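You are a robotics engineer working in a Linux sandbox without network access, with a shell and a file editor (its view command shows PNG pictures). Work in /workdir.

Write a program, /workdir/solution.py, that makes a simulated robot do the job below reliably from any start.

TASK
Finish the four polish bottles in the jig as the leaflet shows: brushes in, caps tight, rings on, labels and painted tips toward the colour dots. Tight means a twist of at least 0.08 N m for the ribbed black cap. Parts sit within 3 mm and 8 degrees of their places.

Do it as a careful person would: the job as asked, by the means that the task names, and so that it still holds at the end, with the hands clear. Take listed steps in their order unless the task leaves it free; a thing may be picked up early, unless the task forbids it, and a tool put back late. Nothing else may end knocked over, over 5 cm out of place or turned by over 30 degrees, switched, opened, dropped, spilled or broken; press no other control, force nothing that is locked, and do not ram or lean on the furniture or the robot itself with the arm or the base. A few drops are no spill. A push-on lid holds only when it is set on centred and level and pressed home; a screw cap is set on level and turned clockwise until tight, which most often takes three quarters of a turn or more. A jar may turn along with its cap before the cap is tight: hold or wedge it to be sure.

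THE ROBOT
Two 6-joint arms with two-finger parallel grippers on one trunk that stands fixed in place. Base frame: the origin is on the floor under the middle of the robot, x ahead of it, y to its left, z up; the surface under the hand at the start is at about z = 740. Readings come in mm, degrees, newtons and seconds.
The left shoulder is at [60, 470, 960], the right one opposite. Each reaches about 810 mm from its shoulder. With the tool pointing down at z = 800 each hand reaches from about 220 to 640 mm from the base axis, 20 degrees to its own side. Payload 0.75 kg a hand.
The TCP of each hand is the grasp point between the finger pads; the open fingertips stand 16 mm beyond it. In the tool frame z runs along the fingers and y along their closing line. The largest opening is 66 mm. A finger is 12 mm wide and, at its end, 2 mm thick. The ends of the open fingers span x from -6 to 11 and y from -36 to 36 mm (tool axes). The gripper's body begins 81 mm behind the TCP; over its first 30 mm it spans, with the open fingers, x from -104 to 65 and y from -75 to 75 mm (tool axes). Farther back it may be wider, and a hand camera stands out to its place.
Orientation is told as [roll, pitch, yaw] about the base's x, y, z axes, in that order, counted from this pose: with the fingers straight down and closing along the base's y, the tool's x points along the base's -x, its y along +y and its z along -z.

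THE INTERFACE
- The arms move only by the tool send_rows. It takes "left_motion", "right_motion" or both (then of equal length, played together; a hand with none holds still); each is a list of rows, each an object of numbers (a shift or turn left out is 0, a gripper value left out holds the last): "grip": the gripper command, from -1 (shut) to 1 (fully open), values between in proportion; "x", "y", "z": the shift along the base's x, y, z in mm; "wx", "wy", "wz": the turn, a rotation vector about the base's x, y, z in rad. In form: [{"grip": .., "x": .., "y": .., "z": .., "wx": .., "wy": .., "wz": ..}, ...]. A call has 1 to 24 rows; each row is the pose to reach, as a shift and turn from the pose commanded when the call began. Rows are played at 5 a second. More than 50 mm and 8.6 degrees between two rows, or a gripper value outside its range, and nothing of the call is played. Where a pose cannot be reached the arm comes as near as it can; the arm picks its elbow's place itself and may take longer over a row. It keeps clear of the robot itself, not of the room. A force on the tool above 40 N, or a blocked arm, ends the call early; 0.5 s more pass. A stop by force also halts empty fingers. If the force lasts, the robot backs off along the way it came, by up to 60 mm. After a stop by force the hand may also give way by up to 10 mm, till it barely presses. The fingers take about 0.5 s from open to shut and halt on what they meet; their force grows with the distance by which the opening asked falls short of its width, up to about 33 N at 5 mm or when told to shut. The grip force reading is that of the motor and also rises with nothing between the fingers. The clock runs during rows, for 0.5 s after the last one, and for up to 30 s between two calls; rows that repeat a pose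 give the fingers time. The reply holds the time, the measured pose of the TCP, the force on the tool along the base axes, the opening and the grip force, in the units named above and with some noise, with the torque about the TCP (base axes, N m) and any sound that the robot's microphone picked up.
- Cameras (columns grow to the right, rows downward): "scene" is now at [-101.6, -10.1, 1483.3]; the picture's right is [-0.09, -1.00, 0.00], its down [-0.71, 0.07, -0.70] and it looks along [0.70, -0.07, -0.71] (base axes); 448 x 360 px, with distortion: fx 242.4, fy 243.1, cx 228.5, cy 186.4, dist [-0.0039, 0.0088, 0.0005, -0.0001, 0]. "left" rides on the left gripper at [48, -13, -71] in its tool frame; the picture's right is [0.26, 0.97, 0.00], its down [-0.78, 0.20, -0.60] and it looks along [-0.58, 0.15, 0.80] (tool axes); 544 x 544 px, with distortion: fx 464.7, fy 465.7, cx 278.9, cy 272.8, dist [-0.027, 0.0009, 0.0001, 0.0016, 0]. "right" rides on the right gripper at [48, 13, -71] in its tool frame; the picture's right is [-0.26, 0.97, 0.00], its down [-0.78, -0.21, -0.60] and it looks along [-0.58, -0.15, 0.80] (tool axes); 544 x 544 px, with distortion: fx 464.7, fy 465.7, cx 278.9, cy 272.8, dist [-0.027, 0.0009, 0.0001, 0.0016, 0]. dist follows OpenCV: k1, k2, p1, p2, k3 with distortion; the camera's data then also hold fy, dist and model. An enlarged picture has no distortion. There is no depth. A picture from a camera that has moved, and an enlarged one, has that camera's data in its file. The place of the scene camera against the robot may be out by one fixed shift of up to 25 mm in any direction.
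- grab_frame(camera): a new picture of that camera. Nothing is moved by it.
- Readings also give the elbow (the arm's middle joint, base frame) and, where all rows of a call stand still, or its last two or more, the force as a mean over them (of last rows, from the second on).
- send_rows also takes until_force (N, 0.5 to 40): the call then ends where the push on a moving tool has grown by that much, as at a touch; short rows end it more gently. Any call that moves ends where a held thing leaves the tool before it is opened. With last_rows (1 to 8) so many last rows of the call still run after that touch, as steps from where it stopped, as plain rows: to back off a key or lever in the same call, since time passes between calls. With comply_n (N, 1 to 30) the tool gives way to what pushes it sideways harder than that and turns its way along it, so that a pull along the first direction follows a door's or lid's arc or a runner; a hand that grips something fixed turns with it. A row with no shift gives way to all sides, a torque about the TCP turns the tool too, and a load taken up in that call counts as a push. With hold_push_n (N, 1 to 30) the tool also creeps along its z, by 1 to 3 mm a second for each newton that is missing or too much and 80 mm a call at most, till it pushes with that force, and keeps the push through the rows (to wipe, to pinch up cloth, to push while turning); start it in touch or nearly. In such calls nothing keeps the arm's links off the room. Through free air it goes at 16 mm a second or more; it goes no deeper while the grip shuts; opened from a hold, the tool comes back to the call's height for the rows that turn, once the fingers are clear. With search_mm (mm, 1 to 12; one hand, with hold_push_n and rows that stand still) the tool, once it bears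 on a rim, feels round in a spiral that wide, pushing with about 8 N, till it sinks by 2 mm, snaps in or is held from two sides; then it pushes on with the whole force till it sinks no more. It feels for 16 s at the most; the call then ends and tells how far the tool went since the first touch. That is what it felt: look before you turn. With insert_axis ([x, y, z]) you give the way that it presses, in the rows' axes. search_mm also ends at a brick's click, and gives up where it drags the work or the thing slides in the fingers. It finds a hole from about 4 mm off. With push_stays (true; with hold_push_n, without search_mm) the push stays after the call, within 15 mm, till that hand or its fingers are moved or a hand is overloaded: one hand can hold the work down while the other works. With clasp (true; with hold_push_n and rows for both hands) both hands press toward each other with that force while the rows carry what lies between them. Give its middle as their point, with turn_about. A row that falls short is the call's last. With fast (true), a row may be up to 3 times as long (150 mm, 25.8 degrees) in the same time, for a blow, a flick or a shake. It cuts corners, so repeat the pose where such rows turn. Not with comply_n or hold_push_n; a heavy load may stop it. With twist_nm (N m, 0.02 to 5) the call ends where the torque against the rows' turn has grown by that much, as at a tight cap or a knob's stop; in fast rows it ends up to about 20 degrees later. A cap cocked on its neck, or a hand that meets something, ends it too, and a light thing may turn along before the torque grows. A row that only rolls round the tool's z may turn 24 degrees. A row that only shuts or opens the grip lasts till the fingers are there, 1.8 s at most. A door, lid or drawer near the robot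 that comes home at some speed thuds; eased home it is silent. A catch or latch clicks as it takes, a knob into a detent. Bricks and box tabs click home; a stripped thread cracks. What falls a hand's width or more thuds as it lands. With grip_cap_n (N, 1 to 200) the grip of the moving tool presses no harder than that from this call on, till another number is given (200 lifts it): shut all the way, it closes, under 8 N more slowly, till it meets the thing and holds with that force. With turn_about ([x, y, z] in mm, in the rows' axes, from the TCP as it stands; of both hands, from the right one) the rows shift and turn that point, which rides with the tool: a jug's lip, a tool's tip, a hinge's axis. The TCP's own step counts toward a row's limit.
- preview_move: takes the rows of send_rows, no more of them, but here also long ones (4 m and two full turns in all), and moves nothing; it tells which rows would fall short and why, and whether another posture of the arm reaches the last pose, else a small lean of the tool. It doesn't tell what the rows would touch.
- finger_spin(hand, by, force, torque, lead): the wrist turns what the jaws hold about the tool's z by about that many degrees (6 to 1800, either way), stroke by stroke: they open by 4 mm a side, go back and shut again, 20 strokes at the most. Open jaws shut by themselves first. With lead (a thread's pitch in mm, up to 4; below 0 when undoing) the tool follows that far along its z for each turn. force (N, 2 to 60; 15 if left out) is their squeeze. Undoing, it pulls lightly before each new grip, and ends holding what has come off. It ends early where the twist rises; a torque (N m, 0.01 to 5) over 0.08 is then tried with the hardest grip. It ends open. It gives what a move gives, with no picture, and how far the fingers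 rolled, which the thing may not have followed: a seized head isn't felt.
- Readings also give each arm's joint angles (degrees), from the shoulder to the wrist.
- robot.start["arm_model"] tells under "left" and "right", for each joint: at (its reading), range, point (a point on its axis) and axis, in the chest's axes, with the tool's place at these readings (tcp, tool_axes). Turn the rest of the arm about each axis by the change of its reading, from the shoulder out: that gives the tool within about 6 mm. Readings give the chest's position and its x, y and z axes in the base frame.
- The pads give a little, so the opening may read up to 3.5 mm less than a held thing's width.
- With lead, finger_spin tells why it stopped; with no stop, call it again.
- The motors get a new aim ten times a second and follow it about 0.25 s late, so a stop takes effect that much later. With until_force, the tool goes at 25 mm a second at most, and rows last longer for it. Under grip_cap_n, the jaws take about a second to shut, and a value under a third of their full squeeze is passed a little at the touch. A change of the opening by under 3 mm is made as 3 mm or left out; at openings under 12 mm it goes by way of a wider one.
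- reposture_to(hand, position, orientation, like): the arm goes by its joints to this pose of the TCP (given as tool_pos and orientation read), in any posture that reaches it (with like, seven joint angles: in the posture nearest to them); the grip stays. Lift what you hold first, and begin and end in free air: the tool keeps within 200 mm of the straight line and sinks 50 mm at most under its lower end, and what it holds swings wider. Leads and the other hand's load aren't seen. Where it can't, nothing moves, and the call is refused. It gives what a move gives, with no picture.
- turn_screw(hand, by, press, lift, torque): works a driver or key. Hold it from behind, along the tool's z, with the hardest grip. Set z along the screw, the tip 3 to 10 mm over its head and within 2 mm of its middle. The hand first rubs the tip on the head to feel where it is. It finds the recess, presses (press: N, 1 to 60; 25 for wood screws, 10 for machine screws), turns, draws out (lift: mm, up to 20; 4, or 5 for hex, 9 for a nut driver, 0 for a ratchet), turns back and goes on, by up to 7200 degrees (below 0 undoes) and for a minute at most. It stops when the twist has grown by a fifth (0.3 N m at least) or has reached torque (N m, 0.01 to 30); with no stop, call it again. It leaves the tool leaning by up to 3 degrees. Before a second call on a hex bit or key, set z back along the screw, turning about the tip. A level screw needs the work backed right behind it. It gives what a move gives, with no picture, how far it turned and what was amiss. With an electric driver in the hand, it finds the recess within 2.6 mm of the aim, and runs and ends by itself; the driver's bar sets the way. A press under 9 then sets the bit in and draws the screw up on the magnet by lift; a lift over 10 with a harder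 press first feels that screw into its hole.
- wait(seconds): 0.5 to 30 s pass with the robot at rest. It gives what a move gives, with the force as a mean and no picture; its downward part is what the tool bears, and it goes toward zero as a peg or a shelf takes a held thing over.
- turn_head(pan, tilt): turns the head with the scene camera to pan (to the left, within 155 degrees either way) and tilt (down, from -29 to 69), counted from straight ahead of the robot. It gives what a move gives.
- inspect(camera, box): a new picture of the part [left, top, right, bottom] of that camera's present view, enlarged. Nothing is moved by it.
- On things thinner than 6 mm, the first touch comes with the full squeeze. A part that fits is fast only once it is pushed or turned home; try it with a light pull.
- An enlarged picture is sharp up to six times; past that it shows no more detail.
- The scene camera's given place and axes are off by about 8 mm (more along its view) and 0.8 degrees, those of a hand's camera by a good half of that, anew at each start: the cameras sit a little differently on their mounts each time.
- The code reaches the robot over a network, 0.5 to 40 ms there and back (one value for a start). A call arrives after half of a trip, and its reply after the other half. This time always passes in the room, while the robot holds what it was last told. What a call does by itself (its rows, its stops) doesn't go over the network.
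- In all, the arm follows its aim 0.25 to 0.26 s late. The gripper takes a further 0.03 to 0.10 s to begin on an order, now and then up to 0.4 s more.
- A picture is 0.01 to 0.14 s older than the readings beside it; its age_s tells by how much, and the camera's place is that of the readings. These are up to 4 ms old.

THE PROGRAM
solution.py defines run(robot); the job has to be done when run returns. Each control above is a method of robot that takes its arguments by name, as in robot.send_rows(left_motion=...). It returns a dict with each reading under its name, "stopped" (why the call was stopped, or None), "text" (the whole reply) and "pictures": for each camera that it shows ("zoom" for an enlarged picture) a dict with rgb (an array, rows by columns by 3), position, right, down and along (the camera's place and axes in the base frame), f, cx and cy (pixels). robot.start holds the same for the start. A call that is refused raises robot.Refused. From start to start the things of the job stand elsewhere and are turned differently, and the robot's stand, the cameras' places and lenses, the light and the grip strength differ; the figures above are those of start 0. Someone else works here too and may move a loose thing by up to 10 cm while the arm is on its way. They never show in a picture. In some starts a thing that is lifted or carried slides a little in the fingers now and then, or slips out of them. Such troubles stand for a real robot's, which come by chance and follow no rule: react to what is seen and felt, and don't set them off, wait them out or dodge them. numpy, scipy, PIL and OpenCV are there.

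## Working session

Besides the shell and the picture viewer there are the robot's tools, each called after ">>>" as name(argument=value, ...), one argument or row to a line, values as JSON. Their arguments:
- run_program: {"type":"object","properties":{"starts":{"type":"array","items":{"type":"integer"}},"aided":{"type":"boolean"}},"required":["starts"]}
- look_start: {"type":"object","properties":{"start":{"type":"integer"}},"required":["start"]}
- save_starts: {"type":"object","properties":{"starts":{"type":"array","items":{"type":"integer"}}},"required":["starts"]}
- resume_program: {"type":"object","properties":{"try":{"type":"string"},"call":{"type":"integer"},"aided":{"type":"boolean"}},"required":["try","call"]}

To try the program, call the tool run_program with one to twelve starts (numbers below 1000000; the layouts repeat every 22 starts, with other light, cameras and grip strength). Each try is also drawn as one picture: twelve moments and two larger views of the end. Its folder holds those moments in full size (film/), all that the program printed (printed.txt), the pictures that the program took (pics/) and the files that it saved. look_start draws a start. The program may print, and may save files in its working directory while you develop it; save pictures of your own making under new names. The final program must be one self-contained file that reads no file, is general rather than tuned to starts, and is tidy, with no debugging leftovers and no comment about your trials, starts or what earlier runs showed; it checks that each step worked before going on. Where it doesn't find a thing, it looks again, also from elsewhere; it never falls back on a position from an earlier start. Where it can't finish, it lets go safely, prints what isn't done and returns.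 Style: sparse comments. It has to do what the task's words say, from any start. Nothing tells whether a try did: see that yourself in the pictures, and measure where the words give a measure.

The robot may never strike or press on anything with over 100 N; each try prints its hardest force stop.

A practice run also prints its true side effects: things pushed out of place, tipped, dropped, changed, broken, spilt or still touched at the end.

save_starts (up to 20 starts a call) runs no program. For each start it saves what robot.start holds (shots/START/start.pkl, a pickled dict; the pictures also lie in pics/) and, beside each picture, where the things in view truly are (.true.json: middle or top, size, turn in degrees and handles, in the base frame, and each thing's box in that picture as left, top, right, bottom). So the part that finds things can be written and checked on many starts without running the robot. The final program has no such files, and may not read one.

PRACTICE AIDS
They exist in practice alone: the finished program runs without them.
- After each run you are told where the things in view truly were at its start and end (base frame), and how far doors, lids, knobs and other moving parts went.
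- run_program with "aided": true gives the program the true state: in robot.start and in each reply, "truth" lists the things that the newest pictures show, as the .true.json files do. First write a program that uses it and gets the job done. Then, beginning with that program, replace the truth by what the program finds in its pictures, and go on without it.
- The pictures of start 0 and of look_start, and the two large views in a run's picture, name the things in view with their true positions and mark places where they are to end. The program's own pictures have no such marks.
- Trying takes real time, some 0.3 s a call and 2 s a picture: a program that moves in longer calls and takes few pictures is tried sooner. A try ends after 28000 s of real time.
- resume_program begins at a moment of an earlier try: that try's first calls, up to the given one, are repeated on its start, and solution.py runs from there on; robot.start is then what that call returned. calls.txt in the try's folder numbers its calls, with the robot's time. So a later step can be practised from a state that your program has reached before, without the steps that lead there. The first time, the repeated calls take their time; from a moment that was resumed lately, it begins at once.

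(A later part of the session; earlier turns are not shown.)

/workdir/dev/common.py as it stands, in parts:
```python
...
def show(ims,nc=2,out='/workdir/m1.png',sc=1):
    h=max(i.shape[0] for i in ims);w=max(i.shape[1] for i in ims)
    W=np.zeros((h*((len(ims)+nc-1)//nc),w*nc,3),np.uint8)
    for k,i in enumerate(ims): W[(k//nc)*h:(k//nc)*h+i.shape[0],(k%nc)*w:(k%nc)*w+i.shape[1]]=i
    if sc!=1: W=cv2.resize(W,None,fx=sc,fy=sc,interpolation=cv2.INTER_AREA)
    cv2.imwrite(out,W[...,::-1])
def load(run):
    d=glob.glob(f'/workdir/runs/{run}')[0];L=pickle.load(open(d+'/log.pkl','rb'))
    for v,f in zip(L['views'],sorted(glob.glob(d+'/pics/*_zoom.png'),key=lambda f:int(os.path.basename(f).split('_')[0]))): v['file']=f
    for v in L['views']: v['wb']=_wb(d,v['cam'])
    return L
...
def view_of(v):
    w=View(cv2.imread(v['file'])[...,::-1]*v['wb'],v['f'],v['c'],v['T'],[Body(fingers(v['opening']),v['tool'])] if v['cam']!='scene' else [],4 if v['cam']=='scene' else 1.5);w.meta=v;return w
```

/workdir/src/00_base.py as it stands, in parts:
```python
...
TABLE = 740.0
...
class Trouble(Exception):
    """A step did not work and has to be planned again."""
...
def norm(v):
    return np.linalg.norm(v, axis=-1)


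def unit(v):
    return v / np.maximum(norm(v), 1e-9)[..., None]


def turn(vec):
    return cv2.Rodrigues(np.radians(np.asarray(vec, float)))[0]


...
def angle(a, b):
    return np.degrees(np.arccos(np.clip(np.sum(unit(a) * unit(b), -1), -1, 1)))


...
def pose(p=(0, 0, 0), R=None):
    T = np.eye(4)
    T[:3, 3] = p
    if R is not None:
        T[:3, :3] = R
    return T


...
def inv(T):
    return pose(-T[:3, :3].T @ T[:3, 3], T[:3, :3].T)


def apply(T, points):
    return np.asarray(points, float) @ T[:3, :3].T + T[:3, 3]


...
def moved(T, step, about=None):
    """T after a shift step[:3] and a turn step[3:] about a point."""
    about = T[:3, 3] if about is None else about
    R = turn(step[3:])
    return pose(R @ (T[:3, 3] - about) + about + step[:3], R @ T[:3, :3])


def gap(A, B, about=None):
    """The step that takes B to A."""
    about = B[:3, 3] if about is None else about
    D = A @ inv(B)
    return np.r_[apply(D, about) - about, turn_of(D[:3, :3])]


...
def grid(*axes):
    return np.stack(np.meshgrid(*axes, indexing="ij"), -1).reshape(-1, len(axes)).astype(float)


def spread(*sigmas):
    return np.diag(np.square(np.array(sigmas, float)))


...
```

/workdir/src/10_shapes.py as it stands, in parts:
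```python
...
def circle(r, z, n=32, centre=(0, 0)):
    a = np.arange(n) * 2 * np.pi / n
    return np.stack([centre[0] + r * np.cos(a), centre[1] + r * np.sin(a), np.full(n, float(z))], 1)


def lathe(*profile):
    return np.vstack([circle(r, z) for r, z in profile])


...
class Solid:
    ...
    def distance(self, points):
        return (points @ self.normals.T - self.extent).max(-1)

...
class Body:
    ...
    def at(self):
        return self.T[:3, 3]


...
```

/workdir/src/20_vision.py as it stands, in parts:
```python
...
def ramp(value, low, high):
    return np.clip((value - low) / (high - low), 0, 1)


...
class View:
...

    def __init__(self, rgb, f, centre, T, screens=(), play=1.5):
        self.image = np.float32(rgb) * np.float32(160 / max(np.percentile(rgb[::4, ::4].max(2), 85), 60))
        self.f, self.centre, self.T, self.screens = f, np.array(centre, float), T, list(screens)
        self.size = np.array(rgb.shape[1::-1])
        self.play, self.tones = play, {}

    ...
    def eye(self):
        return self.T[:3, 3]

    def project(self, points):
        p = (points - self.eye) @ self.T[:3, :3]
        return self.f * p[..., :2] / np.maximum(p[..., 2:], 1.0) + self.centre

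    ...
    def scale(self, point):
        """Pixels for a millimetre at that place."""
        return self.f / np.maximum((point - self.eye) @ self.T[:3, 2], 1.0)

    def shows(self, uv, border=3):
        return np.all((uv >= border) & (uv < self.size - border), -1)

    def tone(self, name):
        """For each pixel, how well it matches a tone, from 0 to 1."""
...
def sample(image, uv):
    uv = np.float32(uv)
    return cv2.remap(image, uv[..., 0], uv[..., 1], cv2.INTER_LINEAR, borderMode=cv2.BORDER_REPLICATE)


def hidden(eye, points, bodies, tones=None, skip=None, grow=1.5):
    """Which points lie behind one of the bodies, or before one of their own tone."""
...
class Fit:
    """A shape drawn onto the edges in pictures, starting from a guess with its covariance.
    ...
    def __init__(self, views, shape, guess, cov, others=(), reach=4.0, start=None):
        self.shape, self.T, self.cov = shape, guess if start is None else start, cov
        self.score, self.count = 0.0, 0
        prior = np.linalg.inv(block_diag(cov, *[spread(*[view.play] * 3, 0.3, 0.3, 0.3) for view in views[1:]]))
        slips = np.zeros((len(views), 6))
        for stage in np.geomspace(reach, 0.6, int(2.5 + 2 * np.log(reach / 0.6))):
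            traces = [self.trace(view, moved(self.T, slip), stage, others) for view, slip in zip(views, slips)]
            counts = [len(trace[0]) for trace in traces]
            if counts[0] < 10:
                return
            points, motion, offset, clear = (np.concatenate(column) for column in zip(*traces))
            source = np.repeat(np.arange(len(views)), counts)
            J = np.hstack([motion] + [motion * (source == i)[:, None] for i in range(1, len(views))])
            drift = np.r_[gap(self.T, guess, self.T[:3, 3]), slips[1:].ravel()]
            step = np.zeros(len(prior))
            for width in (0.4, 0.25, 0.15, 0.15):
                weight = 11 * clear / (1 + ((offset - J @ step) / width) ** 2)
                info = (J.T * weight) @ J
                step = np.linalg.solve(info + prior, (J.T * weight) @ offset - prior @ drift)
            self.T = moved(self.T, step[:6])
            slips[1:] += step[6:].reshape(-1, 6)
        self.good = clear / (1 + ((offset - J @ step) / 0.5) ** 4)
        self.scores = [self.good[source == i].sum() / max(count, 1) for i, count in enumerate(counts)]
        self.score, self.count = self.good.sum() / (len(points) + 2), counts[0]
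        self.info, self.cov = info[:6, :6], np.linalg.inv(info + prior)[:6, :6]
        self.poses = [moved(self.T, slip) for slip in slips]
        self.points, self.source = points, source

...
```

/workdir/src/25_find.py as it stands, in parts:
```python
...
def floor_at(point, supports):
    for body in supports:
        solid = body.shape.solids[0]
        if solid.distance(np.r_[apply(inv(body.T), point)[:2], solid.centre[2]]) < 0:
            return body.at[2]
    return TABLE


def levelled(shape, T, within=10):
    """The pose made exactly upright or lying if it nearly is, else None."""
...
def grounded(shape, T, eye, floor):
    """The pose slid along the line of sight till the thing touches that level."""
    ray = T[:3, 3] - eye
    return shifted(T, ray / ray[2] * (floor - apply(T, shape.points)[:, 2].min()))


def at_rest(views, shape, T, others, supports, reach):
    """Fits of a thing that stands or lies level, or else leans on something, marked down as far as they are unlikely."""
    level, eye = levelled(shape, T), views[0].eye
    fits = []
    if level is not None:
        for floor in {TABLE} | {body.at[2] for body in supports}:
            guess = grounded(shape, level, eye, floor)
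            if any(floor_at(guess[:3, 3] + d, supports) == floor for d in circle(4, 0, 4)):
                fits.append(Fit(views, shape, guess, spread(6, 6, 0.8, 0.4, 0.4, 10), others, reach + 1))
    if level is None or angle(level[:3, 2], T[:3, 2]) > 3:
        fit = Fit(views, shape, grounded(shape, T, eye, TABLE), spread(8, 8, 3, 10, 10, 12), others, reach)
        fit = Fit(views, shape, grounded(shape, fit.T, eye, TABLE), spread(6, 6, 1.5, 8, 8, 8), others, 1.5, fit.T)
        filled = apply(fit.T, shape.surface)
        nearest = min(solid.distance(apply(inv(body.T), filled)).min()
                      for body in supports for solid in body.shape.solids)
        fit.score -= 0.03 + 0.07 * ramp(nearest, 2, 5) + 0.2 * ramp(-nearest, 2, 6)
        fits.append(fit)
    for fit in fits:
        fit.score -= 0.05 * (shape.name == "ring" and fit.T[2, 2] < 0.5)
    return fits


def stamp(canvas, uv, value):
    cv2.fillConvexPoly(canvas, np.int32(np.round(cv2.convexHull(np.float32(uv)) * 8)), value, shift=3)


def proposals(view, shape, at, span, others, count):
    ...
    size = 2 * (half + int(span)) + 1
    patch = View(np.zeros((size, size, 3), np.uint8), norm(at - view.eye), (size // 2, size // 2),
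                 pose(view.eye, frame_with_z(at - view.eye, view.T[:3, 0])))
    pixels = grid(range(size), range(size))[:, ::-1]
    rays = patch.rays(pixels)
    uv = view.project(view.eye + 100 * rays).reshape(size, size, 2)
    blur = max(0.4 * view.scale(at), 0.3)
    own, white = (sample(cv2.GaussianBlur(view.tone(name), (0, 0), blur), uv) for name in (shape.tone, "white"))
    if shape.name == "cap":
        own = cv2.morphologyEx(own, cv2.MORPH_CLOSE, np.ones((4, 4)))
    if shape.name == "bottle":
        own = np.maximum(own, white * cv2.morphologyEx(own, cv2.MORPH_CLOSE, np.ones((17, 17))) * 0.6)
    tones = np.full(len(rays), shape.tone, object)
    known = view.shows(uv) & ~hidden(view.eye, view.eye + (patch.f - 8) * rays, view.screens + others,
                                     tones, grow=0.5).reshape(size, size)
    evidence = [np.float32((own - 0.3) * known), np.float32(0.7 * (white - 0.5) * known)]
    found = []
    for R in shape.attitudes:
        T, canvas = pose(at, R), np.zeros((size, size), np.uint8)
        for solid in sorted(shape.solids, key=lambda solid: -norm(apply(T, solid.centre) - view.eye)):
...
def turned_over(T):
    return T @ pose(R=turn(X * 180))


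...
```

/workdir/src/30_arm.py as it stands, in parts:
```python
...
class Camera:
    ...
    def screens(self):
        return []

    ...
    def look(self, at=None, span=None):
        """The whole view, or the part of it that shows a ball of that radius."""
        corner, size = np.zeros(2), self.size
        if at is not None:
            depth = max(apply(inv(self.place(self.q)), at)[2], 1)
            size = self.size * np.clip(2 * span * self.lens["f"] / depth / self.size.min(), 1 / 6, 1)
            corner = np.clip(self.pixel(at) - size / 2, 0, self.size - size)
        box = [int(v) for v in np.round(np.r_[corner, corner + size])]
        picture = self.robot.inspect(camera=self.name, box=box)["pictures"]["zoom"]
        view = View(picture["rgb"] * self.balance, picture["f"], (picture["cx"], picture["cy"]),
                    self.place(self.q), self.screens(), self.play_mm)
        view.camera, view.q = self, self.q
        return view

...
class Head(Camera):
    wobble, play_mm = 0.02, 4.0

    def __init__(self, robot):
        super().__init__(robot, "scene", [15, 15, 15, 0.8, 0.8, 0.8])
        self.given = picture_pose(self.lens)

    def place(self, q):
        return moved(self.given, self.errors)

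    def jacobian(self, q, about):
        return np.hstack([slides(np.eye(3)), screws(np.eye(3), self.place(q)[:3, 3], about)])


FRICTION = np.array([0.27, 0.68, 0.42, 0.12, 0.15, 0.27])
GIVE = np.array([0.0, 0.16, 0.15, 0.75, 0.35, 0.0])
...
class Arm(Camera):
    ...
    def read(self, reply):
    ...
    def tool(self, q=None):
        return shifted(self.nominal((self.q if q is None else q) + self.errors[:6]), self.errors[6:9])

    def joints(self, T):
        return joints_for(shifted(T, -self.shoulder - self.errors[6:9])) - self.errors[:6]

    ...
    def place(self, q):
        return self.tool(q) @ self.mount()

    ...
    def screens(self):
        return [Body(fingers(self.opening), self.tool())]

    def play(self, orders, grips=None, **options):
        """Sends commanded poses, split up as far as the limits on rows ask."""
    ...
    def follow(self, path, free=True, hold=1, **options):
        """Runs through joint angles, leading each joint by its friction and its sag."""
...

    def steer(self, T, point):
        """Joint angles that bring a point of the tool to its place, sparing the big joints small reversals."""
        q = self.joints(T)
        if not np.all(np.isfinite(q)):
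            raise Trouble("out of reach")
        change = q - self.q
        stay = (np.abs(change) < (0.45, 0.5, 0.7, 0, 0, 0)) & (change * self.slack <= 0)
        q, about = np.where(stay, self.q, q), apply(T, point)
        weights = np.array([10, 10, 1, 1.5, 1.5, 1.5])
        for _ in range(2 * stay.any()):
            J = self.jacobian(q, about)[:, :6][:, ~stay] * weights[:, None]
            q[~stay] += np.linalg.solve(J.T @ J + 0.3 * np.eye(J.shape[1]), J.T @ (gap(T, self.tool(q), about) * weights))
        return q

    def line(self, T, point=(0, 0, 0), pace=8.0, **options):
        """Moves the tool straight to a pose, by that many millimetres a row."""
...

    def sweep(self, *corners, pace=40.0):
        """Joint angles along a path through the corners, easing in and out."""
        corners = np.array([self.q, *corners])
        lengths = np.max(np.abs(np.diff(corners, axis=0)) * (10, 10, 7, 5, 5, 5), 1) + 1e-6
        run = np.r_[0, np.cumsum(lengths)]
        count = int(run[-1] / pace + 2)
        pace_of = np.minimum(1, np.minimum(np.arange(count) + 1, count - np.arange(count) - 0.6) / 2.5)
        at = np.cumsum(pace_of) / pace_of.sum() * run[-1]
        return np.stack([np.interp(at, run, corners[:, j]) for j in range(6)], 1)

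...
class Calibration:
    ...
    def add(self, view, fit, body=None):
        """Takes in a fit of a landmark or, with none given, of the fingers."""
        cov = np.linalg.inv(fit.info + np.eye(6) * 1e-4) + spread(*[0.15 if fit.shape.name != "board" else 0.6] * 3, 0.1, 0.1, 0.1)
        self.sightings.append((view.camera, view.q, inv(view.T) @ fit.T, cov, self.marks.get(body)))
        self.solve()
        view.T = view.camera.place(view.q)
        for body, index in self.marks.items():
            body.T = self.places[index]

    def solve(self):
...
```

```bash
cd /workdir; cat runs/016_start20/log.txt | sed 's/^\[[^]]*\]//' | tr -s ' '
```

```text
 l 108 0 s 0 [3.1 0.3] down [1.2 0.9 0.7] [-0.4 -0.4 -0.2] rot 0.2
 l 108 0 s 5 [1.5 1.1 1.1 0.9 1.2 0.9 1.6] down [2. 2. 1.8] [0.6 0.3 0.7] rot 0.4
 l -36 0 s 0 [0.4] down [0.6 1. 1.4] [-1.2 -0.3 -0. ] rot 0.4
 l -36 0 s 5 [1.8 3.1 0.6 0.5 1.5 0.6 0.6] down [1.2 0.6 0.5] [ 0.7 -1.8 -1.9] rot 0.2
 l -108 14 s 0 [2.5 2.6 2.9 2.3 1.8 0.5 1.3] down [1. 0.9 0.8] [-2.1 -1.1 -0. ] rot 0.1
 l -108 14 s 5 [3.2 2.8 0.3 0.8 1.6 1.4 0.9] down [0.7 1. 0.1] [ 1. 0.8 -1. ] rot 0.1
 l 0 45 s 0 [1.5 2.6 1.4 1.3 0.8 1.1 1.3] down [1.5 2.6 3.1] [-1.9 -2.7 -2.7] rot 0.5
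 l 0 45 s 5 [5.9 1.8 2.2 0.4] down [0.3 1. 1.9] [-0.2 -0.5 -1.1] rot 0.3
 r 108 0 s 0 [1.5 1.5 1.5 1.4 1.2 1.2 1.4] down [1.1 1.1 0.6] [-0. -0.4 0.1] rot 0.1
 r 108 0 s 5 [1.5 1. 0.9 0.8 0.9 0.5 0.9] down [1. 1.2 1.1] [1.5 0.9 0.2] rot 0.2
 r -36 0 s 0 [2. 2.1 2.5 1.5 0.6 0.7 0.8] down [0.7 0.7 0.9] [ 0. 0.3 -0.5] rot 0.4
 r -36 0 s 5 [1.3 1.5 1.8 0.9 1.2 0.8 1.4] down [0.5 0.3 0.4] [ 0. -0.1 -0.9] rot 0.2
 r -108 14 s 0 [0.8 0.8 1.3 1.2 1.2 0.8 2.2] down [2.5 2.4 1.4] [7.8 4.8 3.2] rot 0.2
 r -108 14 s 5 [1.5 2.3 2.1 1.6 2.4 2.8 2.3] down [3.5 3.5 1.8] [7.8 4.8 2.5] rot 0.3
 r 0 45 s 0 [0.5 1.2 0.9 0.3] down [1. 0.4 0.9] [-1.4 -0.8 -0.7] rot 0.1
 r 0 45 s 5 [2.7 3.1 2.5 3.2 1. 1. 0.4] down [0.2 0.3 1. ] [-0.9 -2.5 -0.5] rot 0.5
```

```bash
cd /workdir; python3 - <<'E'
s=open('src/30_arm.py').read()
old=s[s.index("    def steer(self"):s.index("    def sweep(self")]
new='''    def line(self, T, pace=8.0, **options):
        """Moves the tool straight to a pose, by that many millimetres a row."""
        start = self.tool()
        step = gap(T, start)
        shares = np.linspace(0, 1, int(max(norm(step[:3]) / pace, norm(step[3:]) / 5)) + 2)[1:]
        path = self.joints(np.array([moved(start, step * share) for share in shares]))
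        path = path[np.isfinite(path).all(1)]
        if len(path) < 0.6 * len(shares):
            raise Trouble("out of reach")
        return self.follow(path, **options)

    def miss(self, T, point=PAD):
        return gap(T, self.tool(), apply(self.tool(), point))

    def nudge(self, step, point=PAD, rows=1):
        about = apply(self.order, point)
        return self.play([moved(self.order, step * (k + 1) / rows, about) for k in range(rows)])

    def trim(self, T, point=PAD, within=0.6, tries=7):
        """Works off the sideways error and the turn that friction has left."""
        for _ in range(tries):
            miss = self.miss(T, point)
            if norm(miss[:2]) < within and norm(miss[3:]) < 1.2:
                break
            if not self.nudge(miss * (0.65, 0.65, 0, 0.4, 0.4, 0.6), point):
                raise Trouble("the hand met something")

'''
s=s.replace(old,new)
s=s.replace("FRICTION = np.array","PAD = np.array([3.4, 0.0, 12.0])\nFRICTION = np.array")
s=s.replace('''        cov = np.linalg.inv(fit.info + np.eye(6) * 1e-4) + spread(*[0.15 if fit.shape.name != "board" else 0.6] * 3, 0.1, 0.1, 0.1)
        self.sightings.append((view.camera, view.q, inv(view.T) @ fit.T, cov, self.marks.get(body)))
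        self.solve()
        view.T = view.camera.place(view.q)
''','''        rough = 0.8 if fit.shape.name == "board" else 0.15
        cov = np.linalg.inv(fit.info + np.eye(6) * 1e-4) + spread(rough, rough, rough, 0.1, 0.1, 0.1)
        seen = inv(view.T) @ fit.T
        self.sightings.append((view.camera, view.q, seen, cov, self.marks.get(body)))
        self.solve()
        view.renew()
        fit.T = view.T @ seen
''')
s=s.replace('''        view.camera, view.q = self, self.q
''','''        view.camera, view.q = self, self.q
''')
s=s.replace("self.place(self.q), self.screens(), self.play_mm)","self.place(self.q), self.screens(), self.slop)").replace("wobble, play_mm","wobble, slop")
open('src/30_arm.py','w').write(s)

s=open('src/20_vision.py').read()
s=s.replace('''    def project(self, points):''','''    def renew(self):
        """Takes over what has been learnt about the camera's place since."""
        change = self.camera.place(self.q) @ inv(self.T)
        for body in [self] + self.screens:
            body.T = change @ body.T

    def project(self, points):''')
s=s.replace("screens=(), play=1.5","screens=(), slop=1.5").replace("self.play, self.tones = play, {}","self.slop, self.tones = slop, {}").replace("[view.play]","[view.slop]")
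open('src/20_vision.py','w').write(s)
E
grep -n "tip\b" dev/b1.py | head -3; cat > dev/c2.py <<'E'
exec(open('/workdir/dev/common.py').read())
ims=[]
for run in ['010_start4','010_start13','010_start20','010_start6','009_start3','009_start15']:
    L=load(run);off=L['jig'][:3,3]-np.array(L['truth']['capping jig'][0]['centre'])-[0,0,13]
    for v in L['views']:
        if v['tag'][0]=='part' and 'ribbed' in v['tag'][1]['name']:
            w=view_of(v);at=np.array(v['tag'][1]['centre'])+off;s=4/w.scale(at)
            im=cv2.resize(np.uint8(255*np.clip(w.image/200,0,1)**.55),None,fx=s,fy=s,interpolation=cv2.INTER_AREA)
            c=(w.project(at)*s).astype(int);ims.append(np.pad(im,((110,110),(110,110),(0,0)))[c[1]:c[1]+220,c[0]:c[0]+220].copy())
show(ims,5)
E
python3 dev/c2.py
```

```text
(no output)
```

View /workdir/m1.png

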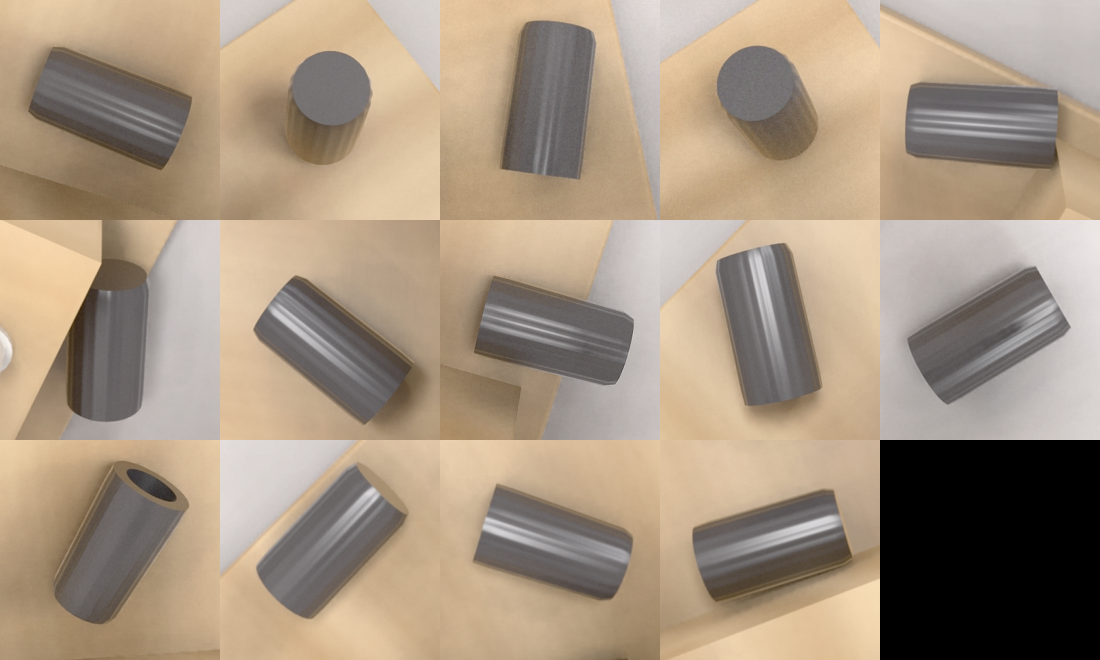

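```bash
cd /workdir; python3 - <<'E'
s=open('src/25_find.py').read()
old=s[s.index("def at_rest("):s.index("def stamp(")]
new='''def at_rest(views, shape, T, others, supports, reach):
    """Fits of a thing that lies level or leans on something, marked down as far as they are unlikely."""
    def nearest(fit):
        filled = apply(fit.T, shape.surface)
        return min([solid.distance(apply(inv(body.T), filled)).min()
                    for body in supports for solid in body.shape.solids], default=9.0)

    level, eye = levelled(shape, T), views[0].eye
    fits = []
    if level is not None:
        for floor in {TABLE} | {body.at[2] for body in supports}:
            guess = grounded(shape, level, eye, floor)
            if any(floor_at(guess[:3, 3] + d, supports) == floor for d in circle(4, 0, 4)):
                fits.append(Fit(views, shape, guess, spread(6, 6, 1, 0.4, 0.4, 10), others, reach + 1))
    if level is None or angle(level[:3, 2], T[:3, 2]) > 3:
        fit = Fit(views, shape, grounded(shape, T, eye, TABLE), spread(8, 8, 3, 10, 10, 12), others, reach)
        fit = Fit(views, shape, grounded(shape, fit.T, eye, TABLE), spread(6, 6, 1.5, 8, 8, 8), others, 1.5, fit.T)
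        fit.score -= 0.03 + 0.07 * ramp(nearest(fit), 2, 5)
        fits.append(fit)
    for fit in fits:
        fit.score -= 0.2 * ramp(-nearest(fit), 2.5, 6) + 0.05 * (shape.name == "ring" and fit.T[2, 2] < 0.5)
    return fits


'''
s=s.replace(old,new)
s=s.replace('''    if shape.name == "cap":
        starts = starts[:4] + [turned_over(T) for T in starts[:4]]
''','''    if shape.name == "cap":
        starts = starts[:3] + [T @ pose(Z * along) for T in starts[:1] for along in (-5, 5)]
        starts += [turned_over(T) for T in starts]
''')
s+='''

def patch_values(view, image, T, points, facing, others):
    """The picture's values at those points of a face that show, and how squarely it is seen."""
    points = apply(T, points)
    uv = view.project(points)
    shown = view.shows(uv) & ~hidden(view.eye, points, view.screens + others, grow=1.0)
    weight = ramp(unit(view.eye - points.mean(0)) @ T[:3, :3] @ facing, 0.2, 0.45) * ramp(shown.mean(), 0.2, 0.5)
    return (np.median(sample(image, uv[None, shown])), weight) if weight else (0.0, 0.0)


def quarter(T, count):
    return T @ pose(R=turn(Z * 90 * count))


def label_signs(view, T, colour, others):
    """For each side of a bottle: above 0 where the label shows, below 0 where there is none."""
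    signs = np.zeros(4)
    for k in range(4):
        (label, weight), (foot, _) = (
            patch_values(view, view.tone(colour), quarter(T, k), grid(range(-8, 9, 2), [-14], heights), -Y, others)
            for heights in (range(-4, 6), range(-19, -9)))
        white, _ = patch_values(view, view.tone("white"), quarter(T, k), grid(range(-8, 9, 2), [-14], range(-4, 6)), -Y, others)
        signs[k] = weight * (-1 if label > 0.6 else (label < 0.3) * max(foot > 0.5, 0.6 * (white > 0.7)))
    return signs


def bore_signs(view, T, others):
    """For the lower and the upper end of a cap: above 0 where the bore shows, below 0 where it is shut."""
    view.tone("black")
    signs = np.zeros(2)
    for k, end in enumerate((-1, 1)):
        (inner, weight), (rim, seen) = (
            patch_values(view, view.smooth.sum(2), T, lathe(*[(r, 18 * end) for r in radii]), Z * end, others)
            for radii in ((2, 3.5, 5), (7.6, 8.2)))
        signs[k] = min(weight, seen) * (2 * ramp(inner / max(rim, 1), 0.93, 0.8) - 1)
    return signs
'''
open('src/25_find.py','w').write(s)
E
python3 dev/b3.py
```

```text
  BAD 0 orange swatch ring scene [ 4.05 -6.27  3.37] tilt 22/20 yaw 0.0 score 0.75
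  BAD 1 ribbed black cap hand [3.16 0.17 1.22] tilt 90/90 yaw 0.0 score 0.62
  BAD 2 square purple bottle scene [ 11.6   1.8 -11.1] tilt 90/49 yaw 0.0 score 0.69
  BAD 3 ribbed black cap scene [ 2.53 -1.53 -6.05] tilt 100/90 yaw 0.0 score 0.58
  BAD 4 ribbed black cap scene [ 0.45 -3.2  -3.72] tilt 106/117 yaw 0.0 score 0.68
  BAD 5 ribbed black cap scene [ 7.26 -4.35 -8.03] tilt 90/90 yaw 0.0 score 0.85
('bottle', 'hand') 19 med [0.7  0.53 0.65 0.23 0.18 0.82 1.11] p90 [1.49 1.24 1.1  0.53 0.66] minscore 0.74
('ring', 'hand') 10 med [0.74 0.66 0.8  0.23 0.2  0.88 0.69] p90 [2.18 1.27 1.47 0.43 0.42] minscore 0.76
('cap', 'hand') 14 med [0.95 0.65 0.54 0.21 0.   0.82 0.36] p90 [3.79 1.05 1.68 0.43 0.  ] minscore 0.62
('bottle', 'scene') 24 med [0.78 1.36 0.16 0.22 0.36 0.82 0.52] p90 [3.81 2.8  0.58 0.38 1.48] minscore 0.69
('ring', 'scene') 24 med [1.35 0.47 0.19 0.14 0.41 0.89 0.33] p90 [3.87 1.6  0.74 0.68 1.17] minscore 0.75
('cap', 'scene') 21 med [3.33 1.39 0.37 0.15 0.   0.78 0.18] p90 [6.64 3.2  3.72 2.14 0.  ] minscore 0.58
```

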